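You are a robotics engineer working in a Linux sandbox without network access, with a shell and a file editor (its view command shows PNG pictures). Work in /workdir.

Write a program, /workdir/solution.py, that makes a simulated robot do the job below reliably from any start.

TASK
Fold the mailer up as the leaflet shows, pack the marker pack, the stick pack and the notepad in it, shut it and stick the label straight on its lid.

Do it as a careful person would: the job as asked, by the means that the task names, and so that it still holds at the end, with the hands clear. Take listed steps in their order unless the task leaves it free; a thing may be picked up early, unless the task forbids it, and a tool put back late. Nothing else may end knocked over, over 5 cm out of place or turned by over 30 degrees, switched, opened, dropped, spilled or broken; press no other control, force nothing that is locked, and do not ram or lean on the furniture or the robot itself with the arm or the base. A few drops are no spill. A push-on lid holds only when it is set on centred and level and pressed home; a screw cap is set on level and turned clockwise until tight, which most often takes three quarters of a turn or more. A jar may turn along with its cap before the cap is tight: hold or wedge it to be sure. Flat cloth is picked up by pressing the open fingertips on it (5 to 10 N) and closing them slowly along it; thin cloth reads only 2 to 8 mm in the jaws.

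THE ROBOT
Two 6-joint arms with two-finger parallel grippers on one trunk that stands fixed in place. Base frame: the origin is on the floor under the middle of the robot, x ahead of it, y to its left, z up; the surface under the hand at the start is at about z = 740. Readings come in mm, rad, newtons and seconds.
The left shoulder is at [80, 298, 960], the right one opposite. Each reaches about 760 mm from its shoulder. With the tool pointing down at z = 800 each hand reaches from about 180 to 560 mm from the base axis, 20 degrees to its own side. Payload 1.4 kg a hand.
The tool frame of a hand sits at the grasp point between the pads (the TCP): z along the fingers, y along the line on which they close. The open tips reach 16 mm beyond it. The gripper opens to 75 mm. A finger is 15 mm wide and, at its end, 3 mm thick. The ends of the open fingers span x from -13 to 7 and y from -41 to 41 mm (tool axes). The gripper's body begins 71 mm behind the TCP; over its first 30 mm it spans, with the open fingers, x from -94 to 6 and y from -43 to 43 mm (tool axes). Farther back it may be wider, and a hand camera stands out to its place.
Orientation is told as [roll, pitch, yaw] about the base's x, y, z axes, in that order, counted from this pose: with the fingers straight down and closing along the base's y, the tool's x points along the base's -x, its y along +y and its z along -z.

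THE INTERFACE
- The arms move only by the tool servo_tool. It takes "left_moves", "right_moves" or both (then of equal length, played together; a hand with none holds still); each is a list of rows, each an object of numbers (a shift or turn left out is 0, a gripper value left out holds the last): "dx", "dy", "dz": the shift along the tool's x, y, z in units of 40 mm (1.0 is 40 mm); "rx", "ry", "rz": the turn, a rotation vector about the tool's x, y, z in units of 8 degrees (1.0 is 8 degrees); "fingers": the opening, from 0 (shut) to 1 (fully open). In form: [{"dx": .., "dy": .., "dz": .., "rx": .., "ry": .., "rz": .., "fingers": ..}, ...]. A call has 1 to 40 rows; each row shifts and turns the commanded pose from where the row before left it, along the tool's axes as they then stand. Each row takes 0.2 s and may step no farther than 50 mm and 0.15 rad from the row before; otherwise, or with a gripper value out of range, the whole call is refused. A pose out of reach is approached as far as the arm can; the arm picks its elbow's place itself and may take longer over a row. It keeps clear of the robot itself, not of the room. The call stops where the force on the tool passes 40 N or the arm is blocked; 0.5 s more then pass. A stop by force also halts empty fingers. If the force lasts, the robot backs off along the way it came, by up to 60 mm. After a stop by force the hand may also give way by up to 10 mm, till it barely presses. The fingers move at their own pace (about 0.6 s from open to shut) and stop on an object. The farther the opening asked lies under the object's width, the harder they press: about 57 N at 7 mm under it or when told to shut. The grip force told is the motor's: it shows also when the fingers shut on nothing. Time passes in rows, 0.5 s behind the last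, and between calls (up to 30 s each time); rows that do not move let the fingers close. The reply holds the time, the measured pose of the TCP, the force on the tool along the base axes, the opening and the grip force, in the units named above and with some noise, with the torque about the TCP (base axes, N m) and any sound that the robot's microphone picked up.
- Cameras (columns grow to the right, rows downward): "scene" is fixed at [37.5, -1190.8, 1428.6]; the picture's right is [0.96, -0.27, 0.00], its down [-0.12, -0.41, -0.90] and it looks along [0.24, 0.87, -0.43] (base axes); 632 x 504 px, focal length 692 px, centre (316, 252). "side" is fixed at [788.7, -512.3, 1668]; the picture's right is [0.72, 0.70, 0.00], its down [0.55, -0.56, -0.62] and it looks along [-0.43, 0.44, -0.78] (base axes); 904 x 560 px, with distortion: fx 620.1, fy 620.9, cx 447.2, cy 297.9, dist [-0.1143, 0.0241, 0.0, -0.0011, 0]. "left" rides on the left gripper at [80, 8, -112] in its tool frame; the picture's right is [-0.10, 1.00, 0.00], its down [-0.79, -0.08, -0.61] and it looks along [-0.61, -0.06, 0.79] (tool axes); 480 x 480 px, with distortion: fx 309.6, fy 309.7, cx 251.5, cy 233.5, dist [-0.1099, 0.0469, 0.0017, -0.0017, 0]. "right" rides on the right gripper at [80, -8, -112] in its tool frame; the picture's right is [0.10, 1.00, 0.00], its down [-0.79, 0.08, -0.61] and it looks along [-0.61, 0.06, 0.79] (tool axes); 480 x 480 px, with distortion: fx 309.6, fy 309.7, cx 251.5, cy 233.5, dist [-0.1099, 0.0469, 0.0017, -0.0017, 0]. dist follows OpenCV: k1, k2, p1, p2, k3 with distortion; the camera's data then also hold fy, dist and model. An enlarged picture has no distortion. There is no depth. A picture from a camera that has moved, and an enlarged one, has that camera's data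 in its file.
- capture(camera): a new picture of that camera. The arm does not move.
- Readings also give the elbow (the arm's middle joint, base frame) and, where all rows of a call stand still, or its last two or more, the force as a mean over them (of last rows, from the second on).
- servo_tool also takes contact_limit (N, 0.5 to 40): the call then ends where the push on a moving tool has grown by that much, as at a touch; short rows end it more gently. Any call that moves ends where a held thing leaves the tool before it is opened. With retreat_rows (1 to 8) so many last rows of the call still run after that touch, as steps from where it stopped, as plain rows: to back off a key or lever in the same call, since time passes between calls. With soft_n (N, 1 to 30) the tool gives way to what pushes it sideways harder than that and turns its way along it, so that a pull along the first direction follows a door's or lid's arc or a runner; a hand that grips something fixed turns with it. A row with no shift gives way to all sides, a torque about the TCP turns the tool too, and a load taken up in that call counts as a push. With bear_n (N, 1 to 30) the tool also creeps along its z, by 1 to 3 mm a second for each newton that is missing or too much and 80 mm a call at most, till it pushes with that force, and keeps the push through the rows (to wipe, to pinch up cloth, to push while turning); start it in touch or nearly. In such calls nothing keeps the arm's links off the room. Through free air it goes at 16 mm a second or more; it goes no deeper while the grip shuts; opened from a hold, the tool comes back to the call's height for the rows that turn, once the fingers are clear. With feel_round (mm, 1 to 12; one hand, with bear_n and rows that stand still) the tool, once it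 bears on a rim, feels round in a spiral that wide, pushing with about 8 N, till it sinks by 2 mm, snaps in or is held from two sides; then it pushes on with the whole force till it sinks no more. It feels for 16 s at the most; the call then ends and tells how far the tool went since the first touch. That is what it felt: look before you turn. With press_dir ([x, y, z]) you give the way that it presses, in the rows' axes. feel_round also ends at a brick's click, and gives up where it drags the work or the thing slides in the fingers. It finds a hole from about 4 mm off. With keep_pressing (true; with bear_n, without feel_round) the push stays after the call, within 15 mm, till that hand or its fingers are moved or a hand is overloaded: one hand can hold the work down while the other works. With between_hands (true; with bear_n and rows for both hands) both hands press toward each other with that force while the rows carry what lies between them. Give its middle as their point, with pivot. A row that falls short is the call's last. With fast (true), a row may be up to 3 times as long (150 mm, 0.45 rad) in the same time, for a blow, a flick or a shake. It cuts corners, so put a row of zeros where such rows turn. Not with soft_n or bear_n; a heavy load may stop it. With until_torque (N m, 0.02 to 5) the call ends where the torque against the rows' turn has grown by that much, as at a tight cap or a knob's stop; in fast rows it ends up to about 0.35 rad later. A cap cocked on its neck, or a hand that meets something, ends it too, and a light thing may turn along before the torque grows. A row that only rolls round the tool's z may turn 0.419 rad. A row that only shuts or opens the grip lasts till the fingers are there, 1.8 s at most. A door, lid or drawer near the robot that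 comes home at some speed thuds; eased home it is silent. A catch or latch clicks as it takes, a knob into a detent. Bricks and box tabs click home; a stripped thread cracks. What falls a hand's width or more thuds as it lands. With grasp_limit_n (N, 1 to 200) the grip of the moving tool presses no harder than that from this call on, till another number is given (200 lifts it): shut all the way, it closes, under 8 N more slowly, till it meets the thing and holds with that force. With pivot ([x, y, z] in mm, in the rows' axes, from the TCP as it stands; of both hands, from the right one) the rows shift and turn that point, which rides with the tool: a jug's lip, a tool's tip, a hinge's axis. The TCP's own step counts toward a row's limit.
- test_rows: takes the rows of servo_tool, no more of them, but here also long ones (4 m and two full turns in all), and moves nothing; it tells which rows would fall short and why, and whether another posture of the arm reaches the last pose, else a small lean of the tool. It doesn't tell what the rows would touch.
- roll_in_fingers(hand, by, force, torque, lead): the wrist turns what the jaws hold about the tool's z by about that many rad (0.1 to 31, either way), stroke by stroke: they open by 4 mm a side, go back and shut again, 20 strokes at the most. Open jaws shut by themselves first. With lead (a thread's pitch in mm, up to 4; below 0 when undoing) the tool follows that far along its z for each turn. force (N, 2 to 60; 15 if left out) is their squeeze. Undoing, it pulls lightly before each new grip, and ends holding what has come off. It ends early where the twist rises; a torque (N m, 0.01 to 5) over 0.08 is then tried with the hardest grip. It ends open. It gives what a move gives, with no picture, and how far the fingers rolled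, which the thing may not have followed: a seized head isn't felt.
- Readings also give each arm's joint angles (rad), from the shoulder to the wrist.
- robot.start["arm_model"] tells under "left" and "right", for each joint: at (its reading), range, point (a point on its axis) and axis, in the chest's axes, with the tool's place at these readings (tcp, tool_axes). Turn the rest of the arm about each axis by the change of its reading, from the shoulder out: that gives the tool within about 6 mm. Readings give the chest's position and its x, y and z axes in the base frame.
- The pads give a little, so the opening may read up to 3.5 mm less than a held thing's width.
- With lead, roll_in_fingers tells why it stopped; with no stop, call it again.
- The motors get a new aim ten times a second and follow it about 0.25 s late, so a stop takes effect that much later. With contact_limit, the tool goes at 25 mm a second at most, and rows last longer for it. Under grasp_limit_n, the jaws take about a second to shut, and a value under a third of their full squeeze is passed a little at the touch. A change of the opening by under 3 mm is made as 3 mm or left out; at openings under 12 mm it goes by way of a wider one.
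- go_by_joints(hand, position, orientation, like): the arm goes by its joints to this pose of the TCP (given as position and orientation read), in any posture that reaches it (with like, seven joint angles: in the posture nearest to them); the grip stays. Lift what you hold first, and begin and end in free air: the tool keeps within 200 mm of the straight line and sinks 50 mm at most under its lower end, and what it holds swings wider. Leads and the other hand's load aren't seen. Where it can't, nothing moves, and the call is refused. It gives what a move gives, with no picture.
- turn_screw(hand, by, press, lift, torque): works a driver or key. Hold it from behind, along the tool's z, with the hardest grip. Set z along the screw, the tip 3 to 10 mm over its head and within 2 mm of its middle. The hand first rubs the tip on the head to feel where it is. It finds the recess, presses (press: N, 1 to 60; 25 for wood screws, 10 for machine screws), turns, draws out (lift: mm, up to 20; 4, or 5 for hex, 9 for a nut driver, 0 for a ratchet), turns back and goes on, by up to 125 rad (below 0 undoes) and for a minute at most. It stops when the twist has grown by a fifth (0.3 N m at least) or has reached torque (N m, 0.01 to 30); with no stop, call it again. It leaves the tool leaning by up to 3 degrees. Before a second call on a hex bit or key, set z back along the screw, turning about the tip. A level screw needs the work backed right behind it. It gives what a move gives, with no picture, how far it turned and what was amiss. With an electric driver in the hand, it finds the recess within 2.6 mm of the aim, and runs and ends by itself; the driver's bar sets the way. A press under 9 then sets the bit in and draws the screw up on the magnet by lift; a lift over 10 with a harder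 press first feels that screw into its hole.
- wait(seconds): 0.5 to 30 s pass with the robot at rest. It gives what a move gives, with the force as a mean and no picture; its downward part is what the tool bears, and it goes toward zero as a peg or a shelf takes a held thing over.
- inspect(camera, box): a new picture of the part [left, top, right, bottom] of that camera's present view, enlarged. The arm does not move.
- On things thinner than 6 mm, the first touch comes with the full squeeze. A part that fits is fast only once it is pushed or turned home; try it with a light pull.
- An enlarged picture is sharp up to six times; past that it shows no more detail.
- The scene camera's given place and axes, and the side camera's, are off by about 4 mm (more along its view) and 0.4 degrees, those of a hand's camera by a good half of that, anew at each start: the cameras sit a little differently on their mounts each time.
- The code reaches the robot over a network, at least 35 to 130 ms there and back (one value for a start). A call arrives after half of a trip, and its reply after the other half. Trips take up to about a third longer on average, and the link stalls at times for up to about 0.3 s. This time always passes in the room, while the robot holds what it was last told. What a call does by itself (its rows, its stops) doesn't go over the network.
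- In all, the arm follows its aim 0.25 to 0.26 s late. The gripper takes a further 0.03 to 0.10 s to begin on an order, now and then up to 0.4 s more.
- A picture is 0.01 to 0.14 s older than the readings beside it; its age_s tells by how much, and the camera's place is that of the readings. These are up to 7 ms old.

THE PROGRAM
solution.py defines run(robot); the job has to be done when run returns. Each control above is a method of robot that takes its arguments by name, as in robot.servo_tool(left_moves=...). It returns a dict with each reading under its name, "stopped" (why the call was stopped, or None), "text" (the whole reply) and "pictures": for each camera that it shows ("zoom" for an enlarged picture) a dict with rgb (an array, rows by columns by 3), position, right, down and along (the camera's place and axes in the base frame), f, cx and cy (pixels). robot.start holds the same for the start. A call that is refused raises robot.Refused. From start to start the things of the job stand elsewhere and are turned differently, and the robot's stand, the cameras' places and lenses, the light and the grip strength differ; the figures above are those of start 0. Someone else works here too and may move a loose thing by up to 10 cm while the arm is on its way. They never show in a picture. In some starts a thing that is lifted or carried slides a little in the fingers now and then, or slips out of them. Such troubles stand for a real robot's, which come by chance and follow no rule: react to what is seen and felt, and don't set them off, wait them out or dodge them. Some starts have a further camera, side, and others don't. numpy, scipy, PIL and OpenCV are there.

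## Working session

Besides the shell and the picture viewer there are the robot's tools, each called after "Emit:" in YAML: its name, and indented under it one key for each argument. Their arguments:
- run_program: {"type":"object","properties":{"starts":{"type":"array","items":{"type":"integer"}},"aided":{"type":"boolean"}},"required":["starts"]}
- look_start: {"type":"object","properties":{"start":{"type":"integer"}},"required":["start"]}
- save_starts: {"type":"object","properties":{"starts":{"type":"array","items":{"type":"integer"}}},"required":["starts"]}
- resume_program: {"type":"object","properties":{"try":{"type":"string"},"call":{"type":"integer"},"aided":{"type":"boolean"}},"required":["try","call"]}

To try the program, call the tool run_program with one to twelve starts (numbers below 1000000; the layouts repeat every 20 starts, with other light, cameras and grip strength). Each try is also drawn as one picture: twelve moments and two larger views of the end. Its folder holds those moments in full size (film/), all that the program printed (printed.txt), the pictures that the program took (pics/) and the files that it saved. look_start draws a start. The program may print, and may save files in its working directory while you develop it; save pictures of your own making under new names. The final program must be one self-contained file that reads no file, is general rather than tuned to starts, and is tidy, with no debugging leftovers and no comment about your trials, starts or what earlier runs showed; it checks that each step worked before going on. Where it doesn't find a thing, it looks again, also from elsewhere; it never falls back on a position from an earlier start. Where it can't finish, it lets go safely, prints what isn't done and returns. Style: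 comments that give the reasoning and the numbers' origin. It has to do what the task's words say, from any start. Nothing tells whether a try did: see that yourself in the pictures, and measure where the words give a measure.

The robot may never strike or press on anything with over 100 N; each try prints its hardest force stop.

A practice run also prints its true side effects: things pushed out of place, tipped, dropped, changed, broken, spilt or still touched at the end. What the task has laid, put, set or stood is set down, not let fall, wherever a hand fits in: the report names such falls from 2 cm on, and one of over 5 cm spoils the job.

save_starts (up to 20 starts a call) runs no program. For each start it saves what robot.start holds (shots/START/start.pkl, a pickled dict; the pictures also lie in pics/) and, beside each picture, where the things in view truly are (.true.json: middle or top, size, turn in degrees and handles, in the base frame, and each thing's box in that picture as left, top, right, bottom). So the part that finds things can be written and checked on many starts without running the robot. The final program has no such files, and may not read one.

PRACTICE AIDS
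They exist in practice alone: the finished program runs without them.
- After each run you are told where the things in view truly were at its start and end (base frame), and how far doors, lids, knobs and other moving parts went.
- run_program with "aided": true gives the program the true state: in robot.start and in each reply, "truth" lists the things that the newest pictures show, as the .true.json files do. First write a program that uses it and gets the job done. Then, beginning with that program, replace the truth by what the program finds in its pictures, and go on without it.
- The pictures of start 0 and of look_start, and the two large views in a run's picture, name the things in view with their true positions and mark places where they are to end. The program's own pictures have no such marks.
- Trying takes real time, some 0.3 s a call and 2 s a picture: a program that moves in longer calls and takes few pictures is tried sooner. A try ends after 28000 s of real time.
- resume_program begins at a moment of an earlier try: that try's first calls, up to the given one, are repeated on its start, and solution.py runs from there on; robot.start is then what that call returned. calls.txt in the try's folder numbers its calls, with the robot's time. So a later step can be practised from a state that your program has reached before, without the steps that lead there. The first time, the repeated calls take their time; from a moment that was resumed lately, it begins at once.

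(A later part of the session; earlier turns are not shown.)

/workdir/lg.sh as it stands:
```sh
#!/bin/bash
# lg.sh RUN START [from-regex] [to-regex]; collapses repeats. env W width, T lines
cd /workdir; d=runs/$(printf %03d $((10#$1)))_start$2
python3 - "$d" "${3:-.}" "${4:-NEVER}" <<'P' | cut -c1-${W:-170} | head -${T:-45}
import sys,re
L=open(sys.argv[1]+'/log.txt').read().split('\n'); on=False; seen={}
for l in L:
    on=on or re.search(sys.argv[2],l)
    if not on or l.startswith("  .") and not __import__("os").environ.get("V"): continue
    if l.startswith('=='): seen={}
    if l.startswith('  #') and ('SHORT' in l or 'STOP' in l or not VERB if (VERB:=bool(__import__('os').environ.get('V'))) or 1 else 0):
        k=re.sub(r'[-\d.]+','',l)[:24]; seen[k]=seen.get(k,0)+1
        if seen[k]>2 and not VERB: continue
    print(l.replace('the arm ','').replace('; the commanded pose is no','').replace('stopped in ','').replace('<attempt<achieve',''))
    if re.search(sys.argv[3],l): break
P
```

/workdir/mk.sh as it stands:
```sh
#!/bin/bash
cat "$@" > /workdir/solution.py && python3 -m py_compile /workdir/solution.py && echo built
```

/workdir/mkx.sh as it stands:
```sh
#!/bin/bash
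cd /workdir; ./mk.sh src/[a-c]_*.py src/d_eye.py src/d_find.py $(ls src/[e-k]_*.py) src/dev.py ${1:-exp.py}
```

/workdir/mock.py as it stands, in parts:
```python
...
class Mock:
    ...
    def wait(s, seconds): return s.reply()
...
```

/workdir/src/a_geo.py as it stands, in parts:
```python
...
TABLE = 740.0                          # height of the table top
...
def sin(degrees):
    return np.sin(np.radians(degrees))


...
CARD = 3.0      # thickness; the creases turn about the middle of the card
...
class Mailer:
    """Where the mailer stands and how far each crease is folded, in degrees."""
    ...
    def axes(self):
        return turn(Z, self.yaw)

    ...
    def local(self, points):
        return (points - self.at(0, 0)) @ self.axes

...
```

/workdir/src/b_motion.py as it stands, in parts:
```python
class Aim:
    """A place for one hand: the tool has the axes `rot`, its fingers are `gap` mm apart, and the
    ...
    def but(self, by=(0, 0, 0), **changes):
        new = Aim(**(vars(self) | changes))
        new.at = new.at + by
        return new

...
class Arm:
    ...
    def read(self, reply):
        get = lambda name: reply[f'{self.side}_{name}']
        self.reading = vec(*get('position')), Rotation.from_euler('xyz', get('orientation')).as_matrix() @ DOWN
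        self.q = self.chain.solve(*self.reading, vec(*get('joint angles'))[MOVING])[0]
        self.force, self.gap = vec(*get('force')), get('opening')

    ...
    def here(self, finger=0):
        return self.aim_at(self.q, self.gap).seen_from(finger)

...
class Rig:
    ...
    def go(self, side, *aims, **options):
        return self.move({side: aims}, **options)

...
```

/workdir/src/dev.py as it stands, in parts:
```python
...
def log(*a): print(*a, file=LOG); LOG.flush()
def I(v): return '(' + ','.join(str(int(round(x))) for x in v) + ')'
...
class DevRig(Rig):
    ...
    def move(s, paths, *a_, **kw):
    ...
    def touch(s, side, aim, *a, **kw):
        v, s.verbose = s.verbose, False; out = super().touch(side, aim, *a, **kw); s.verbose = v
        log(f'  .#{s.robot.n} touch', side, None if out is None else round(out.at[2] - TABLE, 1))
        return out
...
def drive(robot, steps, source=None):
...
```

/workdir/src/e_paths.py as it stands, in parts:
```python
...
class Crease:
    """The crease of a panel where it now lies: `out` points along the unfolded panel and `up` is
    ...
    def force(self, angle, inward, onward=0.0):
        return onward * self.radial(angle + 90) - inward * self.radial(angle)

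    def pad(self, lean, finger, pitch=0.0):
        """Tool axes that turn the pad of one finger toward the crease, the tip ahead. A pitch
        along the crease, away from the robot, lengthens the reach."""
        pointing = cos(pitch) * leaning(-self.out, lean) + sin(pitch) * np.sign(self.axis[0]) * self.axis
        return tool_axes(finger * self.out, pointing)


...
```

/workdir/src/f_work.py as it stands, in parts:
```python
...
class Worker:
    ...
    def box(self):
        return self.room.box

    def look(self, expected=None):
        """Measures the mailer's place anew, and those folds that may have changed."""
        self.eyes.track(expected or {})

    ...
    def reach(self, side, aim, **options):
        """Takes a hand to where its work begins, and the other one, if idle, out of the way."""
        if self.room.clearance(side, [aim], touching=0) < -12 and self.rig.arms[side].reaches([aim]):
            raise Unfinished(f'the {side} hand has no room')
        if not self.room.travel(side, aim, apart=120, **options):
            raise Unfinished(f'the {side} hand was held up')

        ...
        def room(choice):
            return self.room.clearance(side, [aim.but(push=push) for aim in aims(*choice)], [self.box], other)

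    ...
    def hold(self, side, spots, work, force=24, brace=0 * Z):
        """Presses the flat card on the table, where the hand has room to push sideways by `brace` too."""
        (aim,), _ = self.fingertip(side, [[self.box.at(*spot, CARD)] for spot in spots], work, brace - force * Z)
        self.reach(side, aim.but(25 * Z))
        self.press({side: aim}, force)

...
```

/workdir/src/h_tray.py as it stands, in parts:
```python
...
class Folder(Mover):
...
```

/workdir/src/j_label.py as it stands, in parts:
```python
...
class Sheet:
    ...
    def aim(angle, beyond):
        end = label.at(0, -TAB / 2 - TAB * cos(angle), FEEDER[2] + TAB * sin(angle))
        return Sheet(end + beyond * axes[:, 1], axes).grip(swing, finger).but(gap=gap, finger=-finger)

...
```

```bash
cd /workdir
for s in 20 21 23 24 25 26 31 32 33 34 36 37; do echo "--- $s $(grep '^==' runs/096_start$s/log.txt | tail -1)"; grep -E '^!!|UNFIN|CRASH|^LABEL|STOP' runs/096_start$s/log.txt | cut -c1-150 | head -8; done
```

```text
--- 20 == end done, call 1017, 2547s real, cpu 115, clock 1668
  #581 STOP: stopped in row 3 (left hand): the held thing left the tool; the commanded pose is now the measured o
  #582 STOP: stopped in row 2 (left hand): the held thing left the tool; the commanded pose is now the measured o
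  #621 STOP: stopped in row 3 (right hand): the held thing left the tool; the commanded pose is now the measured 
  #634 STOP: stopped in row 4 (right hand): the force on the tool passed its limit at 40 N (the readings are from
LABEL (23,0,66) turn 0.0 tilt 2 [804.0, 808.0] [437,18,-77] lid=92 flap=88 wing+=94 wing-=95
--- 21 == w+ done, call 819, 2013s real, cpu 98, clock 1423
!! Broke off: could not shut the lid
  #951 STOP: stopped in row 1 (left hand): the held thing left the tool; the commanded pose is now the measured o
!! Broke off: could not shut the lid
!! Broke off: could not shut the lid
UNFINISHED shut
--- 23 == walls done, call 602, 1294s real, cpu 76, clock 1005
  #127 STOP: stopped in row 1 (left hand): the held thing left the tool; the commanded pose is now the measured o
  #605 STOP: stopped in row 2 (left hand): the force on the tool passed its limit at 73 N (the readings are from 
  #606 STOP: stopped in row 1 (left hand): the arm was blocked (hand on something outside); the commanded pose is
  #607 STOP: stopped in row 3 (left hand): the force on the tool passed its limit at 40 N (the readings are from 
  #608 STOP: stopped in row 24 (left hand): the arm was blocked; the commanded pose is now the measured one
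!! Broke off: the left hand was held up
!! Broke off: the left hand was held up
!! Broke off: the left hand was held up
--- 24 == sf- done, call 578, 1181s real, cpu 88, clock 1009
!! Broke off: could not raise the front wall
!! Broke off: the right hand has no room
  #651 STOP: stopped in row 15 (right hand): the force on the tool passed its limit at 40 N (the readings are fro
  #653 STOP: stopped in row 2 (right hand): the force on the tool passed its limit at 52 N (the readings are from
!! Broke off: the right hand was held up
  #672 STOP: stopped in row 15 (right hand): the force on the tool passed its limit at 53 N (the readings are fro
  #674 STOP: stopped in row 2 (right hand): the force on the tool passed its limit at 49 N (the readings are from
!! Broke off: the right hand was held up
--- 25 == end done, call 992, 2577s real, cpu 121, clock 1678
LABEL (22,-3,66) turn 0.0 tilt 2 [804.0, 808.0] [445,19,-75] lid=91 flap=88 wing+=95 wing-=95
--- 26 == sf+ done, call 400, 816s real, cpu 61, clock 734
  #476 STOP: stopped in row 3 (right hand): the force on the tool passed its limit at 40 N (the readings are from
!! Broke off: could not roll a side wall in
!! Broke off: the mailer is not where or how it should be
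!! Broke off: the mailer is not where or how it should be
UNFINISHED walls
--- 31 == end done, call 1026, 2837s real, cpu 128, clock 1822
  #615 STOP: stopped in row 3 (left hand): the held thing left the tool; the commanded pose is now the measured o
LABEL (20,-2,66) turn 1.0 tilt 2 [804.0, 808.0] [443,19,-79] lid=91 flap=88 wing+=94 wing-=95
--- 32 == end done, call 1018, 2650s real, cpu 125, clock 1743
  #608 STOP: stopped in row 3 (left hand): the held thing left the tool; the commanded pose is now the measured o
LABEL (-6,-13,65) turn 3.0 tilt 2 [804.0, 807.0] [461,23,-75] lid=92 flap=88 wing+=95 wing-=94
--- 33 == end done, call 1037, 2715s real, cpu 114, clock 1803
  #598 STOP: stopped in row 3 (right hand): the held thing left the tool; the commanded pose is now the measured 
  #637 STOP: stopped in row 3 (left hand): the held thing left the tool; the commanded pose is now the measured o
LABEL (18,-2,66) turn -1.0 tilt 2 [804.0, 808.0] [449,22,-76] lid=91 flap=88 wing+=89 wing-=95
--- 34 == shut done, call 1057, 2703s real, cpu 135, clock 1886
!! Broke off: could not pack the marker pack
!! Broke off: could not pack the marker pack
  #718 STOP: stopped (left hand): the force on the tool passed its limit at 40 N (the readings are from after the
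  #723 STOP: stopped in row 2 (left hand): the force on the tool passed its limit at 40 N (the readings are from 
  #725 STOP: stopped in row 2 (left hand): the force on the tool passed its limit at 40 N (the readings are from 
  #732 STOP: stopped in row 2 (left hand): the force on the tool passed its limit at 40 N (the readings are from 
!! Broke off: the label is out of reach
!! Broke off: the label is out of sight
--- 36 == walls done, call 641, 1400s real, cpu 85, clock 1112
!! Broke off: could not pack the marker pack
!! Broke off: could not pack the marker pack
!! Broke off: could not pack the marker pack
UNFINISHED marker
--- 37 == lay done, call 244, 375s real, cpu 29, clock 345
!! Broke off: could not raise the front wall
!! Broke off: could not raise the front wall
!! Broke off: could not raise the front wall
UNFINISHED front
```

```bash
cd /workdir && T=26 W=130 ./lg.sh 96 37 'survey done'; V=1 T=22 W=175 ./lg.sh 96 37 'lay done'
```

```text
== survey done, call 110, 153s real, cpu 13, clock 157
 #113 notepad seen (234,286,57) err (0,1,0) z9 t0
 #136 notepad seen (310,415,58) err (-1,3,-2) z9 t0
 #139 marker pack seen (405,385,82) err (3,2,-1) z10 t0
 #167 marker pack seen (411,432,90) err (2,1,-1) z10 t0
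 #175 look4 [371,85,-163] e(2,1)-0.0 sh0.74 
 #192 look4 [380,62,-128] e(3,1)-0.5 sh0.75 
 #210 look4 [349,35,-101] e(3,0)-0.4 sh0.74 
 #227 look4 [389,53,-89] e(2,-1)+0.0 sh0.87 
 #244 look4 [380,46,-90] e(2,0)-0.1 sh0.81 
== lay done, call 244, 375s real, cpu 29, clock 345
 #261 look4 [401,48,-90] e(3,-1)+0.1 sh0.86 
 #283 look3 [404,49,-91] e(5,0)+0.1 sh0.83 front=-0-2
 #293 look4 [404,49,-91] e(3,-1)-0.1 sh0.88 front=0-2 frontE-=0+1 frontE+=0+2
 #315 look3 [408,52,-93] e(5,0)+0.2 sh0.83 front=0-3
 #324 look4 [408,52,-93] e(4,-1)+0.3 sh0.83 front=0-1 frontE-=0+1 frontE+=0+0
 #345 look3 [412,53,-95] e(5,1)+0.2 sh0.83 front=1-3
 #354 look4 [412,53,-95] e(3,0)+0.3 sh0.83 front=1-2 frontE-=0+1 frontE+=0+1
 #375 look3 [417,53,-97] e(4,1)-0.0 sh0.83 front=0-3
 #385 look4 [417,53,-97] e(3,-1)-0.2 sh0.82 front=0-2 frontE-=0+1 frontE+=0+1
!! Broke off: could not raise the front wall
 #395 look4 [417,53,-97] e(3,-1)-0.2 sh0.83 front=0-2 frontE+=0+1 frontE-=0+1
 #417 look3 [417,55,-97] e(4,1)-0.3 sh0.82 front=0-2
 #427 look4 [417,55,-97] e(3,-2)-0.5 sh0.84 front=0-2 frontE-=0+1 frontE+=0+1
 #448 look3 [420,57,-99] e(4,0)+0.2 sh0.81 front=0-1
 #458 look4 [420,57,-99] e(4,0)+0.0 sh0.85 front=0-2 frontE-=0+0 frontE+=0+1
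== lay done, call 244, 375s real, cpu 29, clock 345
  .#245 travel l(-222,-27,28) e(-2,-5,0) F(0,-1,2) o0    > 
  .#246 travel r(134,-22,29) e(2,0,1) F(3,-2,1) o0    > 
  .#247 press l(-223,-26,1) e(-3,-4,1) F(-2,-5,17) o0 r(135,-23,3) e(3,-1,3) F(1,0,11) o0    > 
  .#248 press l(-223,-26,2) e(-3,-4,-1) F(0,0,8) o0 r(136,-24,4) e(4,-2,1) F(-1,3,7) o0    > 
  .#249 press l(-223,-26,2) e(-3,-4,-1) F(0,-3,10) o0 r(136,-24,3) e(4,-2,1) F(3,-2,14) o0    > 
  .#250 stroke l(-225,-18,1) e(-3,-22,-2) F(0,-9,15) o0 r(137,-8,3) e(7,-13,-1) F(1,-7,10) o0    > at=(389,47,-89,0)
  .#251 stroke l(-225,-5,1) e(-4,-25,-1) F(1,-7,12) o0 r(136,2,2) e(8,-15,-1) F(2,-8,13) o0    > at=(398,48,-90,0)
  .#252 stroke l(-225,-2,1) e(-5,-28,-1) F(0,-8,14) o0 r(136,3,2) e(10,-16,-1) F(2,-7,11) o0    > at=(399,48,-90,0)
  .#253 let_go l(-226,-4,31) e(-1,-2,1) F(-1,0,-2) o0 r(137,3,32) e(1,0,0) F(-2,1,-2) o0    > at=(401,48,-90,0)
  .#254 travel l(-46,-104,172) e(1,-1,0) F(-1,0,-2) o0    > 
  .#257 travel r(162,11,129) e(3,-3,1) F(0,5,0) o0    > 
 #261 look4 [401,48,-90] e(3,-1)+0.1 sh0.86 
  .#262 travel l(-282,-108,187) e(3,2,-3) F(1,-3,0) o0    > 
  .#264 travel r(28,23,26) e(3,-2,-2) F(0,2,1) o0    > 
  .#265 press r(24,26,6) e(-1,1,6) F(3,-3,8) o0    > at=(401,49,-90,0)
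  .#266 press r(28,25,-2) e(3,0,-5) F(-1,2,28) o0    > 
  .#267 press r(28,24,-3) e(3,-1,-5) F(2,-2,30) o0    > 
  .#268 travel l(-17,-135,19) e(3,3,-1) F(-3,-2,1) o35    > 
  .#273 touch left -0.7
  .#274 peel l(-21,-124,-1) e(-1,4,0) F(-3,-10,3) o36    > 
  .#275 peel l(-21,-123,0) e(-1,6,1) F(0,-12,6) o36 r(29,19,-6) e(4,-6,-8) F(-1,9,28) o0    > 
```

```bash
cd /workdir && cat src/e_paths.py
```

```text
# ------------------------------------------------- the ways of the fingertips

HAND = {-1: 'left', 1: 'right'}       # the hand on each side of the mailer's x
SIGN = {'left': -1, 'right': 1}
SETTING = 8                           # seconds that a crease takes to set while it is held


class Crease:
    """The crease of a panel where it now lies: `out` points along the unfolded panel and `up` is
    the side that it folds to. `along` picks a place on the crease, as on the flat blank."""

    def __init__(self, box, name, along):
        parent, point, axis, _ = PANELS[name]
        rot, shift = box.frames()[parent]
        self.origin = rot @ (vec(*point, 0) * (1 - abs(axis)) + along * abs(axis)) + shift
        self.axis, self.up = rot @ axis, rot[:, 2]
        self.out = np.cross(self.up, self.axis)

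    def radial(self, angle):
        return cos(angle) * self.out + sin(angle) * self.up

    def at(self, angle, radius):
        return self.origin + radius * self.radial(angle)

    def force(self, angle, inward, onward=0.0):
        return onward * self.radial(angle + 90) - inward * self.radial(angle)

    def pad(self, lean, finger, pitch=0.0):
        """Tool axes that turn the pad of one finger toward the crease, the tip ahead. A pitch
        along the crease, away from the robot, lengthens the reach."""
        pointing = cos(pitch) * leaning(-self.out, lean) + sin(pitch) * np.sign(self.axis[0]) * self.axis
        return tool_axes(finger * self.out, pointing)


def peel_path(crease, length, push, finger, top=28, gap=75):
    """No finger gets under the flat card, so a pad pushes against its edge and lifts it by friction."""
    rot = crease.pad(6 if gap > 60 else 10, finger)
    at = lambda angle, radius, *force: Aim(crease.at(angle, radius) - CARD / 2 * Z, rot, gap, finger, crease.force(angle, *force))
    return [at(0, length + 10, 0), at(0, length, min(push, 8), -6), at(0, length, push, -5), at(0, length, push),
            *[at(angle, length, push, push / 4) for angle in np.linspace(0, top, int(top / 14) + 1)[1:]]]


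def fold_path(crease, length, start, end, finger, gap=75, pitch=0):
    """Wedges the pad under the raised edge, which rides 12 mm above the tip, and goes on with
    the tip on the panel's face."""
    aims = []
    for angle in [start, *range(int(start) + 12, end, 14), end]:
        rot = crease.pad(np.interp(angle, (60, 120), (24, 10)), finger, np.interp(angle, (30, 90), (0, pitch)))
        at = crease.at(angle, length) + 12 * rot[:, 2] if angle < 66 else crease.at(angle, length - 14)
        at[2] = max(at[2], TABLE + 3)
        aims.append(Aim(at + CARD / 2 * crease.radial(angle - 90), rot, np.interp(angle, (90, 140), (gap, min(gap, 55))), finger,
                        crease.force(angle, np.interp(angle, (30, 65), (3, 0)), 2)))
    return [aims[0].but(15 * crease.out, push=0 * Z)] + aims


def lift_path(box, sign):
    """Wedges the pad under a side flap's peeled edge and pushes the flap upright. It curls on
    the way, so the tip draws in."""
    crease = Crease(box, named('outer', sign), 0)
    return [Aim(crease.at(angle, radius), crease.pad(lean, -sign), 75, -sign, crease.force(angle, push, push))
            for angle, radius, lean, push in ((0.5, 152, 26, 0), (0.5, 128, 26, 2), (10, 122, 26, 1.5), (25, 116, 26, 1),
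                                              (45, 108, 22, 1), (65, 98, 15, 1), (82, 90, 8, 1))]


def twist_path(crease, radius, angles, slant, finger):
    """The jaws hold a panel at this radius and turn it. They point along the crease, downward,
    slanted toward the crease by so many degrees."""
    along = crease.axis * -np.sign(crease.axis[2] or 1)
    aims = []
    for angle in angles:
        rot = tool_axes(finger * crease.radial(angle + 90), cos(slant) * along - sin(slant) * crease.radial(angle))
        aims.append(Aim(crease.at(angle, radius) + 16 * rot[:, 2], rot, -10))
    return aims


def raise_path(box, sign, start, end, last=37):
    """The jaws hold a standing back ear and turn it, and with it the back wall, about the
    wall's crease. The tool ends at the tilt `last`; past 40 degrees its camera would meet the
    front wall."""
    aims, (across, ahead, _) = [], box.axes.T
    for angle in np.linspace(start, end, int((end - start) / 8) + 2):
        tcp = Crease(box.but({'back': angle}), named('back ear', sign), 104).at(92, 42)
        rot = tool_axes(-across, leaning(ahead, last + angle - end))
        aims.append(Aim(tcp + 16 * rot[:, 2] + 12 * ahead * (angle > start), rot, -10, push=-3 * Z * (angle > start)))
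    return aims


def roll_path(box, sign):
    """The fingertips raise a side flap's outer wall; any higher, they would only curl the flap. The
    outer finger keeps that wall up while the inner one turns the inner wall down over the ears. The
    tool ends tilted so far that the edge of its body, 87 mm behind the tips, can press on the roll."""
    across, ahead, _ = box.axes.T

    def aim(x, z, lean, pitch, gap, push=0.0):
        rot = turn(ahead, sign * lean) @ tool_axes(-across, leaning(ahead, pitch))
        return Aim(box.at(sign * x, 34, z), rot, gap, sign, -push * sign * across)

    return [aim(235, 30, 45, 40, 8), aim(190, 30, 45, 40, 8, 1), aim(167, 47, 45, 42, 10, 1), aim(141, 68, 45, 46, 16, 1.5),
            aim(113, 82, 45, 50, 32, 2), aim(94, 91, 45, 50, 45, 2), aim(76, 95, 45, 50, 54, 2), aim(62, 84, 40, 50, 60, 2),
            aim(57, 66, 22, 50, 54, 1), aim(61, 50, 5, 50, 46), aim(70, 38, 0, 50, 36), aim(84, 31, 0, 50, 22), aim(94, 29, 0, 50, 13)]


def back_ear_path(box, sign, start=12, end=155):
    return fold_path(Crease(box, named('back ear', sign), 90), 60, start, end, -sign, pitch=22)


def tray_paths(box):
    """For each hand, the aims that take the most reach or room while the tray is folded."""
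    paths = {}
    for sign, side in HAND.items():
        ear = Crease(box.but({'front': 88}), named('front ear', sign), -108)
        peels = peel_path(Crease(box, named('back ear', sign), 90), 60, 6, -sign), peel_path(Crease(box, named('top', sign), 0), 70, 9, -sign)
        paths[side] = [*roll_path(box, sign)[:5], lift_path(box, sign)[0], *back_ear_path(box, sign)[::3], peels[0][2], peels[1][0],
                       *twist_path(ear, 40, (20, 150), 0, sign), *raise_path(box, sign, 0, 32, 42)[::5]]
    return paths


def wing_twist(box, sign, end=105, pitch=50):
    crease, start = Crease(box, named('wing', sign), 207), box.folds[named('wing', sign)]
    return twist_path(crease, 38, np.linspace(start, end, 9), pitch, sign)


def wing_squeeze(box, sign, gap=15, pitch=55):
    """From the side, the near finger ploughs a half-folded wing on past square. By then the far
    finger lies behind the lid, so that shutting the jaws folds the wing on."""
    crease = Crease(box, named('wing', sign), 198)
    rot = tool_axes(sign * crease.up, leaning(-crease.out, pitch))

    def aim(out, up, rise, opening, push=0.0):
        return Aim(crease.origin + out * crease.out + up * crease.up + rise * Z, rot, opening, sign, -push * crease.out)

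    return [aim(62, 28, 0, 50), aim(36, 30, 0, 50), aim(22, 40, 0, 56, 2), aim(6, 44, 6, 58, 2), aim(-12, 42, 14, 58, 2),
            aim(-26, 36, 14, 48, 2), aim(-28, gap - CARD / 2, 14, gap, 2)]


def flap_paths(box):
    """The right jaws take the tuck flap and turn it level, which is as far as the wrist goes; then
    they fold it on by pushing the lid back, and draw the lid upright again. Folded to 120
    degrees the flap keeps the spring that holds the lid shut."""
    plans = []
    for slant, x in ((28, 25), (15, 35), (40, 40)):
        def aim(lid, angle, tilt=None, gap=-10):
            then = box.but({'lid': lid, 'flap': angle})
            crease = Crease(then, 'flap', x)
            tilt = angle if tilt is None else tilt
            rot = tool_axes(crease.radial(tilt + 90), -sin(slant) * box.axes[:, 0] - cos(slant) * crease.radial(tilt))
            return Aim(crease.at(angle, 30), rot, gap, box=then.without('flap'))
        first = aim(box.folds['lid'], box.folds['flap'], max(box.folds['flap'], 22))
        plans.append([first.but(-45 * first.rot[:, 2], gap=46), first, aim(0, 40), aim(-5, 66), aim(-12, 92),
                      *[aim(lean, 84 - lean) for lean in (-24, -36, -20, -4, 14, 2)]])
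    return plans


def shut_paths(box, gap=46):
    """The right jaws straddle the ridge between lid and flap: the far fingertip pushes the lid down
    while the near one keeps the flap turned in past the 103 degrees at which it clears the
    front wall. Once the flap is in, the near finger swings out and the far one goes on alone."""
    (across, ahead, _), plans = box.axes.T, []
    for slant, x in ((42, 20), (30, 20)):
        def axes(lean):
            return turn(across, lean) @ tool_axes(-ahead, leaning(-across, slant))

        def aim(lid, lean, flap=112):
            crease = Crease(box.but({'lid': lid}), 'flap', x)
            near = crease.at(flap, (gap * cos(lid - lean) - CARD) / sin(flap)) + CARD / 2 * crease.radial(flap - 90)
            return Aim(near, axes(lean), gap, 1, -2.5 * sin(lid) * Z).seen_from(-1)

        ridge = Crease(box, 'flap', x).origin
        path = [Aim(ridge + 11 * ahead + rise * Z, axes(lean), gap, -1) for rise, lean in ((45, 16), (15, 12), (-3, 8))]
        path += [aim(*state) for state in ((17, 5), (31, 9), (45, 20), (58, 33), (66, 40), (72, 38))]
        path += [Aim(box.at(x, y, z), axes(lean), opening, -1, -5 * Z - 1.5 * ahead)
                 for y, z, lean, opening in ((-22, 87, 18, gap), (-26, 78, 8, 64), (-28, 68, 5, 68))]
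        plans.append(path)
    return plans
```

```bash
cd /workdir && for s in 37 24 20; do echo "-- $s"; V=1 T=400 W=200 ./lg.sh 96 $s 'lay done' 'front done' | grep -E 'peel|touch|look3' | head -$([ $s = 20 ] && echo 8 || echo 15) | cut -c1-170; done; for s in 20 21 23 24 25 26 31 32 33 34 36; do echo -n "$s: "; sed -n '/lay done/,/front done/p' runs/096_start$s/log.txt | grep look3 | sed -E 's/.*(\[.*\]) (e\S*).*(front=\S*)/\1\2 \3/' | tr '\n' ' ' | cut -c1-220; echo; done
```

```text
-- 37
  .#273 touch left -0.7
  .#274 peel l(-21,-124,-1) e(-1,4,0) F(-3,-10,3) o36    > 
  .#275 peel l(-21,-123,0) e(-1,6,1) F(0,-12,6) o36 r(29,19,-6) e(4,-6,-8) F(-1,9,28) o0    > 
  .#276 peel l(-8,-69,41) e(12,52,11) F(0,-1,-2) o35 r(30,20,-7) e(5,-5,-8) F(2,5,28) o0    > at=(404,49,-91,0)
  .#278 peel l(-23,-146,17) e(-3,4,0) F(0,0,2) o35 r(30,25,-5) e(5,0,-7) F(0,-1,30) o0    > 
 #283 look3 [404,49,-91] e(5,0)+0.1 sh0.83 front=-0-2
  .#305 touch left -0.7
  .#306 peel l(-20,-125,0) e(0,4,0) F(0,-10,6) o35    > 
  .#307 peel l(-21,-122,0) e(-1,6,1) F(-1,-17,5) o36 r(29,19,-7) e(4,-6,-8) F(0,11,28) o0    > 
  .#308 peel l(-6,-63,43) e(14,58,14) F(0,0,-2) o35 r(30,19,-7) e(5,-6,-9) F(3,6,30) o0    > at=(408,52,-93,0)
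  .#310 peel l(-22,-145,18) e(-2,5,1) F(0,0,3) o35 r(30,25,-5) e(5,0,-7) F(-1,2,30) o0    > 
 #315 look3 [408,52,-93] e(5,0)+0.2 sh0.83 front=0-3
  .#335 touch left -0.8
  .#336 peel l(-21,-125,0) e(-1,4,0) F(-1,-11,3) o35    > 
  .#337 peel l(-22,-121,1) e(-2,7,2) F(-4,-18,0) o36 r(28,19,-6) e(3,-6,-7) F(0,12,27) o0    > front=1
-- 24
  .#193 touch left 0.5
  .#194 peel l(-20,-127,1) e(0,2,0) F(0,-10,4) o36    > 
  .#195 peel l(-20,-124,2) e(0,4,2) F(0,-12,-4) o37 r(34,16,-11) e(9,-9,-11) F(-3,11,29) o0    > front=1
  .#196 peel l(-14,-48,53) e(6,73,22) F(1,0,-3) o36 r(34,16,-11) e(9,-9,-11) F(-1,10,30) o0    > front=0
  .#198 peel l(-22,-151,20) e(-2,0,1) F(0,2,-2) o36 r(33,21,-10) e(8,-4,-10) F(3,-1,29) o0    > 
 #203 look3 [418,137,-111] e(1,-1)-0.4 sh0.91 front=0-0
  .#221 touch left 0.4
  .#222 peel l(-20,-126,1) e(0,2,1) F(1,-7,1) o36    > at=(419,139,-111,0)
  .#223 peel l(-20,-123,2) e(0,5,1) F(1,-16,2) o37 r(35,19,-11) e(10,-6,-12) F(1,11,29) o0    > 
  .#224 peel l(-12,-41,55) e(8,80,25) F(1,0,-2) o36 r(36,19,-11) e(11,-6,-12) F(-1,11,31) o0    > at=(419,139,-112,0)
  .#226 peel l(-22,-151,22) e(-2,0,3) F(0,3,-1) o36 r(34,23,-10) e(9,-2,-11) F(0,3,29) o0    > 
 #231 look3 [419,139,-112] e(1,0)+0.3 sh0.90 front=0-0
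  .#249 touch left 0.7
  .#250 peel l(-21,-127,0) e(-1,2,0) F(1,-11,5) o36    > 
  .#251 peel l(-20,-123,2) e(0,5,2) F(0,-19,-1) o37 r(34,18,-11) e(9,-7,-12) F(4,9,32) o0    > front=1
-- 20
  .#287 touch left 0.1
  .#288 peel l(-20,-124,0) e(0,4,0) F(-2,-9,5) o36    > at=(397,1,-92,0)
  .#289 peel l(-20,-123,1) e(0,6,1) F(-3,-15,0) o37 r(30,16,-8) e(5,-9,-9) F(0,9,27) o0    > 
  .#290 peel l(-12,-71,43) e(8,50,13) F(3,1,-2) o36 r(30,17,-8) e(5,-8,-9) F(2,7,29) o0    > at=(398,1,-93,0)
  .#292 peel l(-22,-147,21) e(-2,3,3) F(0,0,1) o36 r(30,22,-5) e(5,-3,-7) F(0,1,30) o0    > 
 #297 look3 [398,1,-93] e(-1,-2)+0.5 sh0.92 front=0+0
  .#317 touch left -0.0
  .#318 peel l(-20,-124,0) e(0,4,0) F(-2,-9,2) o36    > 
20: [398,1,-93]e(-1,-2)+0.5 front=0+0 [398,2,-93]e(-1,-2)+0.2 front=7+0 

21: [401,14,-91]e(-2,1)-0.1 front=5-0 [403,15,-92]e(-1,0)+0.1 front=16-0 

23: [420,18,-91]e(2,2)-0.3 front=10-0 

24: [418,137,-111]e(1,-1)-0.4 front=0-0 [419,139,-112]e(1,0)+0.3 front=0-0 [421,142,-112]e(1,0)-0.5 front=0-0 [424,143,-113]e(1,-1)-0.5 front=1-0 [424,145,-114]e(1,0)+0.2 front=11-0 

25: [403,104,-91]e(-1,0)-0.2 front=12-0 

26: [402,-1,-92]e(0,0)+0.5 front=6+1 

31: [404,32,-91]e(0,1)-0.1 front=4-0 [406,32,-92]e(0,1)+0.1 front=15-0 

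32: [390,87,-91]e(0,1)+0.1 front=5+0 [392,89,-92]e(0,1)+0.4 front=16-0 

33: [404,-13,-91]e(2,-1)-0.4 front=1+0 [408,-14,-93]e(0,0)-0.0 front=12+0 

34: [412,27,-91]e(-2,2)-0.2 front=10+0 

36: [404,76,-93]e(-2,1)-0.3 front=12+0 
```

```bash
cd /workdir && cat > exp.py <<'E'
def probe(rig, room, eyes):
    F = Folder(rig, room, eyes); spy = rig.robot; rig.verbose = False
    F.look()
    def path_of(box, push, lean, down, x, top, gap, tilt=0):
        crease = Crease(box, 'front', x); rot = crease.pad(lean, -1, tilt)
        at = lambda angle, radius, *force: Aim(crease.at(angle, radius) - CARD / 2 * Z, rot, gap, -1, crease.force(angle, *force))
        return crease, [at(0, 74, 0), at(0, 64, min(push, 8), -down - 1), at(0, 64, push, -down), at(0, 64, push), at(top, 64, push, push / 4)]
    F.hold('right', [(25, 25)], path_of(F.box, 20, 10, 5, -20, 28, 36)[1], 30, 12 * -F.box.axes[:, 1])
    for push, lean, down, x, top, gap, step in [(15, 10, 5, -20, 8, 36, 10), (8, 10, 5, -20, 8, 36, 10), (11, 10, 5, -20, 8, 36, 10), (15, 2, 5, -20, 8, 36, 10), (15, 20, 5, -20, 8, 36, 10),
            (15, 10, 12, -20, 8, 36, 10), (15, 10, 5, -40, 8, 36, 10), (15, 10, 5, -20, 8, 36, 2), (11, 20, 10, -30, 8, 36, 10), (11, 2, 10, -30, 8, 36, 10), (11, -5, 10, -30, 8, 36, 10), (11, 30, 10, -30, 8, 36, 10), (20, 5, 10, -30, 8, 36, 10)]:
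        room.box = Mailer(spy.box.x, spy.box.y, spy.box.yaw)
        crease, path = path_of(F.box, push, lean, down, x, top, gap); side, holder = 'left', 'right'; arm = rig.arms[side]
        try: F.reach(side, path[0].but(20 * Z))
        except Unfinished as e: log('skip', push, lean, e); continue
        floor = rig.touch(side, path[0].but(5 * Z), force=7) or path[0].but(-6 * Z)
        path = [aim.but(floor.at - path[0].at) for aim in path]; held = F.holding[holder]
        b = held.but(push=held.push - min(push * .7, 13) * -crease.out)
        def st(): p = spy.box.local(arm.here(-1).at); return f"y{p[1]:.1f} z{p[2] - floor.at[2] + TABLE:.1f} F{I(arm.force @ F.box.axes)} a{spy.box.folds['front']:.1f}"
        rig.go(side, path[1], step=8); out = [st()]
        rig.move({side: path[2], holder: b}, step=10); out.append(st())
        rig.go(side, *path[3:], step=step); out.append(st())
        rig.wait(1); out.append(st())
        clear = path[-1].but(12 * crease.out, push=0 * Z)
        rig.move({side: [clear, clear.but(15 * Z)], holder: held}, step=20)
        log('P', push, lean, down, x, step, ' | '.join(out), f"rest {spy.box.folds['front']:.1f}")
def run(robot):
    drive(robot, [probe], '096_start37/cp_lay')
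E
./mkx.sh
```

```text
built
```

Emit:
resume_program:
  try: "096_start37"
  call: 244
  aided: true

```text
start 37: the program ran to its end; ended at 507 s after 141 calls; force stops 0; side effects: wj mailer is still touched; picture: runs/097_start37/film.png
truly, at the start (base frame, mm): mailer middle [371.0, 85.0, 741.0], turned -163.0 degrees; marker pack middle [402.0, 383.0, 750.0], turned 83.0 degrees; mailer inside top [372.0, 81.0, 743.0], turned -163.0 degrees; stick pack middle [519.0, 501.0, 750.0], turned -72.0 degrees; notepad middle [234.0, 285.0, 749.0], turned 57.0 degrees; label middle [289.0, -285.0, 815.0], turned -99.0 degrees; label feeder middle [329.0, -292.0, 777.0], turned -99.0 degrees; mailer front wall middle [343.0, 177.0, 741.0], turned to 0.0 degrees (shut 90.0, open 0.0); mailer right front ear middle [220.0, 139.0, 741.0], turned to -0.0 degrees (shut 90.0, open 0.0); mailer left front ear middle [466.0, 214.0, 741.0], turned to -0.0 degrees (shut 90.0, open 0.0); mailer tuck flap middle [454.0, -185.0, 741.0], turned to -0.0 degrees (shut 90.0, open 0.0); mailer right lid wing middle [316.0, -133.0, 741.0], turned to 0.0 degrees (shut 90.0, open 0.0); mailer right outer wall middle [241.0, 45.0, 741.0], turned to -0.0 degrees (shut 90.0, open 0.0); mailer lid middle [427.0, -98.0, 741.0], turned to 0.0 degrees (shut 90.0, open 0.0); mailer left outer wall middle [501.0, 125.0, 741.0], turned to 0.0 degrees (shut 90.0, open 0.0); mailer left wall top middle [535.0, 135.0, 741.0], turned to 0.0 degrees (shut 90.0, open 0.0)
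truly, at the end (base frame, mm): mailer middle [398.0, 48.0, 741.0], turned -98.0 degrees; marker pack middle [409.0, 431.0, 750.0], turned 91.0 degrees; mailer inside top [402.0, 47.0, 743.0], turned -98.0 degrees; stick pack middle [519.0, 501.0, 750.0], turned -72.0 degrees; notepad middle [311.0, 412.0, 749.0], turned 60.0 degrees; label middle [289.0, -285.0, 815.0], turned -99.0 degrees; mailer front wall middle [303.0, 61.0, 742.0], turned to 0.2 degrees (shut 90.0, open 0.0); mailer back wall middle [494.0, 34.0, 742.0], turned to 0.0 degrees (shut 90.0, open 0.0); mailer right outer wall middle [379.0, -87.0, 742.0], turned to 0.1 degrees (shut 90.0, open 0.0); mailer left front ear middle [322.0, 189.0, 742.0], turned to 0.0 degrees (shut 90.0, open 0.0); mailer right back ear middle [475.0, -93.0, 742.0], turned to 0.1 degrees (shut 90.0, open 0.0); mailer right wall top middle [374.0, -122.0, 742.0], turned to 0.2 degrees (shut 90.0, open 0.0); mailer right front ear middle [286.0, -66.0, 742.0], turned to 0.0 degrees (shut 90.0, open 0.0); mailer left outer wall middle [417.0, 183.0, 742.0], turned to 0.2 degrees (shut 90.0, open 0.0); mailer lid middle [588.0, 21.0, 742.0], turned to -0.0 degrees (shut 90.0, open 0.0); mailer right inner wall middle [369.0, -157.0, 742.0], turned to 0.0 degrees (shut 90.0, open 0.0)
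truly, parts that move: mailer front wall turns from 90 (shut) to 0 (open) degrees: 0 at the start, 0 to 9.8 on the way, 0.2 at the end; mailer right front ear turns from 90 (shut) to 0 (open) degrees: -0 at the start, -0 to -0 on the way, 0 at the end; mailer left front ear turns from 90 (shut) to 0 (open) degrees: -0 at the start, -0 to 0.1 on the way, 0 at the end; mailer tuck flap turns from 90 (shut) to 0 (open) degrees: -0 at the start, -0 to -0 on the way, 0 at the end; mailer right lid wing turns from 90 (shut) to 0 (open) degrees: 0 at the start, 0 to 0.1 on the way, 0.1 at the end; mailer right outer wall turns from 90 (shut) to 0 (open) degrees: -0 at the start, -0 to 0.1 on the way, 0.1 at the end; mailer lid turns from 90 (shut) to 0 (open) degrees: 0 at the start, 0 to 0 on the way, -0 at the end; mailer left outer wall turns from 90 (shut) to 0 (open) degrees: 0 at the start, 0 to 0.2 on the way, 0.2 at the end
```

```bash
cd /workdir && grep -E '^P|skip|CRASH|Error' runs/097_start37/log.txt | cut -c1-200
```

```text
P 15 10 5 -20 10 y-124.9 z-0.3 F(-3,-11,7) a0.0 | y-123.0 z0.3 F(5,-12,9) a-0.0 | y-122.8 z11.2 F(-2,-12,-4) a8.2 | y-122.7 z11.4 F(-1,-12,-4) a8.4 rest -0.0
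P 8 10 5 -20 10 y-125.2 z-0.0 F(-3,-10,4) a-0.0 | y-125.3 z-0.1 F(-3,-10,5) a-0.0 | y-124.1 z10.5 F(2,-8,-5) a8.5 | y-124.0 z11.3 F(3,-7,-3) a9.2 rest 0.1
P 11 10 5 -20 10 y-125.3 z-0.2 F(-2,-10,5) a0.1 | y-124.2 z0.3 F(-2,-13,3) a0.1 | y-122.9 z10.4 F(-1,-10,-4) a8.0 | y-122.9 z10.5 F(0,-10,-5) a8.2 rest -0.0
P 15 2 5 -20 10 y-124.7 z-0.1 F(-2,-10,4) a0.0 | y-122.6 z0.9 F(2,-13,2) a0.0 | y-74.3 z15.7 F(1,1,-2) a-0.0 | y-72.9 z15.9 F(1,1,-1) a-0.0 rest -0.0
P 15 20 5 -20 10 y-125.2 z-0.1 F(-4,-9,3) a-0.0 | y-124.2 z1.0 F(2,-13,0) a0.1 | y-122.6 z12.2 F(1,-12,-4) a9.3 | y-122.6 z12.5 F(-2,-13,-4) a9.8 rest 0.0
P 15 10 12 -20 10 y-133.5 z-0.6 F(-3,-7,6) a0.0 | y-123.8 z0.6 F(-1,-11,6) a-0.0 | y-122.2 z11.0 F(0,-12,-4) a8.2 | y-122.2 z11.2 F(0,-12,-4) a8.4 rest 0.0
P 15 10 5 -40 10 y-125.4 z0.5 F(-1,-8,2) a-0.0 | y-123.4 z1.2 F(0,-11,0) a0.1 | y-122.5 z12.6 F(-1,-11,-4) a9.4 | y-122.2 z13.1 F(1,-11,-5) a9.8 rest 0.1
P 15 10 5 -20 2 y-125.0 z0.0 F(-3,-10,4) a-0.0 | y-123.2 z1.3 F(0,-14,3) a0.0 | y-121.6 z11.9 F(0,-13,-6) a9.1 | y-121.6 z12.2 F(-1,-13,-5) a9.3 rest -0.0
P 11 20 10 -30 10 y-125.5 z-0.2 F(2,-7,7) a-0.0 | y-124.3 z0.8 F(2,-11,7) a-0.0 | y-123.4 z11.5 F(-1,-9,-4) a8.6 | y-94.4 z24.3 F(1,0,-3) a-0.0 rest -0.0
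P 11 2 10 -30 10 y-124.6 z-0.0 F(-1,-10,9) a-0.0 | y-124.0 z0.3 F(4,-7,9) a-0.0 | y-89.0 z15.8 F(0,0,-3) a1.0 | y-87.8 z16.0 F(1,0,-3) a1.0 rest 1.0
P 11 -5 10 -30 10 y-110.7 z-2.2 F(-3,-5,3) a0.0 | y-90.5 z-2.7 F(-2,-3,2) a-0.0 | y-83.5 z9.9 F(0,0,-4) a-0.0 | y-83.7 z10.2 F(1,0,-3) a0.0 rest 0.0
skip 11 30 the left hand has no room
P 20 5 10 -30 10 y-124.5 z-0.1 F(0,-9,4) a0.0 | y-122.9 z2.1 F(-2,-15,1) a0.8 | y-66.6 z26.7 F(1,0,-2) a0.2 | y-59.3 z29.2 F(1,0,-1) a0.2 rest 0.2
```

```bash
cd /workdir && python3 - <<'E'
s=open('exp.py').read()
a=s.index("    for push, lean, down"); b=s.index("        room.box = Mailer")
s=s[:a]+"""    for push, lean, down, x, top, gap, step in [(p, l, 4, x, 12, 36, 10) for p, l, x in [((8, 8), 12, -25), ((6, 6), 12, -25), ((6, 11), 12, -25), ((8, 14), 12, -25), ((11, 11), 12, -25), ((15, 15), 12, -25), ((8, 8), 20, -25), ((6, 11), 20, -25), ((8, 14), 20, -25), ((15, 15), 20, -25),
            ((8, 11), 5, -25), ((8, 11), 15, -12), ((8, 11), 15, 0), ((8, 11), 15, -25), ((4, 9), 15, -25), ((8, 11), 15, -25)]]:
"""+s[b:]
s=s.replace("""at(0, 64, min(push, 8), -down - 1), at(0, 64, push, -down), at(0, 64, push), at(top, 64, push, push / 4)]""","""at(0, 64, push[0], -down), at(0, 64, push[0], -down), at(0, 64, push[0]), at(top / 2, 64, push[1], 2), at(top, 64, push[1], 4)]""")
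s=s.replace("path_of(F.box, 20,","path_of(F.box, (15, 15),").replace("min(push * .7, 13)","push[1] * .6").replace("rig.go(side, path[1], step=8); out = [st()]","rig.go(side, path[1], step=8); out = []")
s=s.replace("""f"y{p[1]:.1f} z{p[2] - floor.at[2] + TABLE:.1f} F{I(arm.force @ F.box.axes)} a{spy.box.folds['front']:.1f}\"""","""f"r{np.hypot(p[1] + 64.5, p[2] - floor.at[2] + TABLE):.1f} dz{p[2] - floor.at[2] + TABLE - 64 * sin(spy.box.folds['front']):.1f} a{spy.box.folds['front']:.1f}\"""").replace("log('P', push, lean, down, x, step,","log('P', push, lean, x,")
open('exp.py','w').write(s)
E
./mkx.sh
```

```text
built
```

Emit:
resume_program:
  try: "096_start37"
  call: 244
  aided: true

```text
start 37: the program ran to its end; ended at 551 s after 186 calls; force stops 0; side effects: wj mailer is still touched; picture: runs/098_start37/film.png
truly, at the start (base frame, mm): mailer middle [371.0, 85.0, 741.0], turned -163.0 degrees; marker pack middle [402.0, 383.0, 750.0], turned 83.0 degrees; mailer inside top [372.0, 81.0, 743.0], turned -163.0 degrees; stick pack middle [519.0, 501.0, 750.0], turned -72.0 degrees; notepad middle [234.0, 285.0, 749.0], turned 57.0 degrees; label middle [289.0, -285.0, 815.0], turned -99.0 degrees; label feeder middle [329.0, -292.0, 777.0], turned -99.0 degrees; mailer front wall middle [343.0, 177.0, 741.0], turned to 0.0 degrees (shut 90.0, open 0.0); mailer right front ear middle [220.0, 139.0, 741.0], turned to -0.0 degrees (shut 90.0, open 0.0); mailer left front ear middle [466.0, 214.0, 741.0], turned to -0.0 degrees (shut 90.0, open 0.0); mailer tuck flap middle [454.0, -185.0, 741.0], turned to -0.0 degrees (shut 90.0, open 0.0); mailer right lid wing middle [316.0, -133.0, 741.0], turned to 0.0 degrees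 (shut 90.0, open 0.0); mailer right outer wall middle [241.0, 45.0, 741.0], turned to -0.0 degrees (shut 90.0, open 0.0); mailer lid middle [427.0, -98.0, 741.0], turned to 0.0 degrees (shut 90.0, open 0.0); mailer left outer wall middle [501.0, 125.0, 741.0], turned to 0.0 degrees (shut 90.0, open 0.0); mailer left wall top middle [535.0, 135.0, 741.0], turned to 0.0 degrees (shut 90.0, open 0.0)
truly, at the end (base frame, mm): mailer middle [392.0, 50.0, 741.0], turned -96.0 degrees; marker pack middle [409.0, 431.0, 750.0], turned 91.0 degrees; mailer inside top [396.0, 50.0, 743.0], turned -96.0 degrees; stick pack middle [519.0, 501.0, 750.0], turned -72.0 degrees; notepad middle [311.0, 412.0, 749.0], turned 60.0 degrees; label middle [289.0, -285.0, 815.0], turned -99.0 degrees; mailer front wall middle [296.0, 60.0, 742.0], turned to 0.2 degrees (shut 90.0, open 0.0); mailer back wall middle [488.0, 40.0, 742.0], turned to 0.0 degrees (shut 90.0, open 0.0); mailer right outer wall middle [377.0, -85.0, 742.0], turned to 0.0 degrees (shut 90.0, open 0.0); mailer right back ear middle [473.0, -88.0, 742.0], turned to 0.1 degrees (shut 90.0, open 0.0); mailer left front ear middle [311.0, 188.0, 742.0], turned to 0.1 degrees (shut 90.0, open 0.0); mailer right wall top middle [373.0, -121.0, 742.0], turned to 0.1 degrees (shut 90.0, open 0.0); mailer lid middle [582.0, 29.0, 742.0], turned to -0.0 degrees (shut 90.0, open 0.0); mailer right front ear middle [283.0, -68.0, 742.0], turned to 0.0 degrees (shut 90.0, open 0.0); mailer left outer wall middle [407.0, 185.0, 742.0], turned to 0.1 degrees (shut 90.0, open 0.0); mailer left back ear middle [501.0, 168.0, 742.0], turned to 0.0 degrees (shut 90.0, open 0.0)
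truly, parts that move: mailer front wall turns from 90 (shut) to 0 (open) degrees: 0 at the start, 0 to 12.7 on the way, 0.2 at the end; mailer right front ear turns from 90 (shut) to 0 (open) degrees: -0 at the start, -0 to -0 on the way, 0 at the end; mailer left front ear turns from 90 (shut) to 0 (open) degrees: -0 at the start, -0 to 0.1 on the way, 0.1 at the end; mailer tuck flap turns from 90 (shut) to 0 (open) degrees: -0 at the start, -0 to -0 on the way, -0 at the end; mailer right lid wing turns from 90 (shut) to 0 (open) degrees: 0 at the start, 0 to 0.1 on the way, 0.1 at the end; mailer right outer wall turns from 90 (shut) to 0 (open) degrees: -0 at the start, -0 to 0.1 on the way, 0 at the end; mailer lid turns from 90 (shut) to 0 (open) degrees: 0 at the start, 0 to 0 on the way, -0 at the end; mailer left outer wall turns from 90 (shut) to 0 (open) degrees: 0 at the start, 0 to 0.1 on the way, 0.1 at the end
```

```bash
cd /workdir && grep -E '^P|skip|CRASH|Error' runs/098_start37/log.txt | cut -c1-200
```

```text
P (8, 8) 12 -25 r59.8 dz0.1 a-0.0 | r60.7 dz1.2 a11.2 | r60.6 dz1.3 a11.6 rest 0.0
P (6, 6) 12 -25 r61.5 dz-0.1 a-0.0 | r48.8 dz18.5 a0.0 | r44.5 dz19.9 a0.0 rest 0.0
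P (6, 11) 12 -25 r61.6 dz-0.1 a-0.0 | r41.1 dz20.7 a0.1 | r34.7 dz24.1 a0.1 rest 0.1
P (8, 14) 12 -25 r60.7 dz0.4 a-0.0 | r33.6 dz24.6 a0.0 | r31.4 dz27.0 a0.0 rest 0.0
P (11, 11) 12 -25 r59.5 dz0.5 a0.0 | r39.6 dz20.6 a0.1 | r35.0 dz23.9 a0.1 rest 0.1
P (15, 15) 12 -25 r59.5 dz1.0 a0.0 | r59.7 dz2.1 a11.9 | r59.6 dz2.0 a12.2 rest 0.0
P (8, 8) 20 -25 r60.9 dz0.8 a-0.0 | r44.8 dz24.7 a0.1 | r44.0 dz25.7 a0.1 rest 0.1
P (6, 11) 20 -25 r61.8 dz-0.1 a-0.0 | r39.5 dz28.1 a0.8 | r39.3 dz29.2 a0.8 rest 0.8
P (8, 14) 20 -25 r60.7 dz-0.1 a-0.0 | r37.6 dz30.9 a0.3 | r37.7 dz32.1 a0.3 rest 0.3
P (15, 15) 20 -25 r58.8 dz2.9 a-0.0 | r39.8 dz35.8 a-0.0 | r40.2 dz35.8 a-0.0 rest -0.0
P (8, 11) 5 -25 r60.3 dz0.3 a-0.0 | r59.5 dz1.6 a11.8 | r59.6 dz1.7 a12.0 rest -0.0
P (8, 11) 15 -12 r60.8 dz1.0 a-0.0 | r35.2 dz25.5 a0.5 | r34.9 dz26.8 a0.5 rest 0.5
P (8, 11) 15 0 r42.7 dz5.1 a-0.0 | r34.6 dz27.0 a-0.0 | r34.9 dz27.4 a-0.0 rest -0.0
P (8, 11) 15 -25 r60.8 dz0.3 a-0.0 | r40.4 dz23.9 a-0.0 | r36.2 dz26.8 a-0.0 rest -0.0
P (4, 9) 15 -25 r62.4 dz0.2 a-0.0 | r42.3 dz24.1 a0.2 | r41.2 dz25.6 a0.2 rest 0.2
P (8, 11) 15 -25 r61.2 dz0.0 a0.0 | r60.2 dz1.8 a12.2 | r60.0 dz1.7 a12.7 rest 0.2
```

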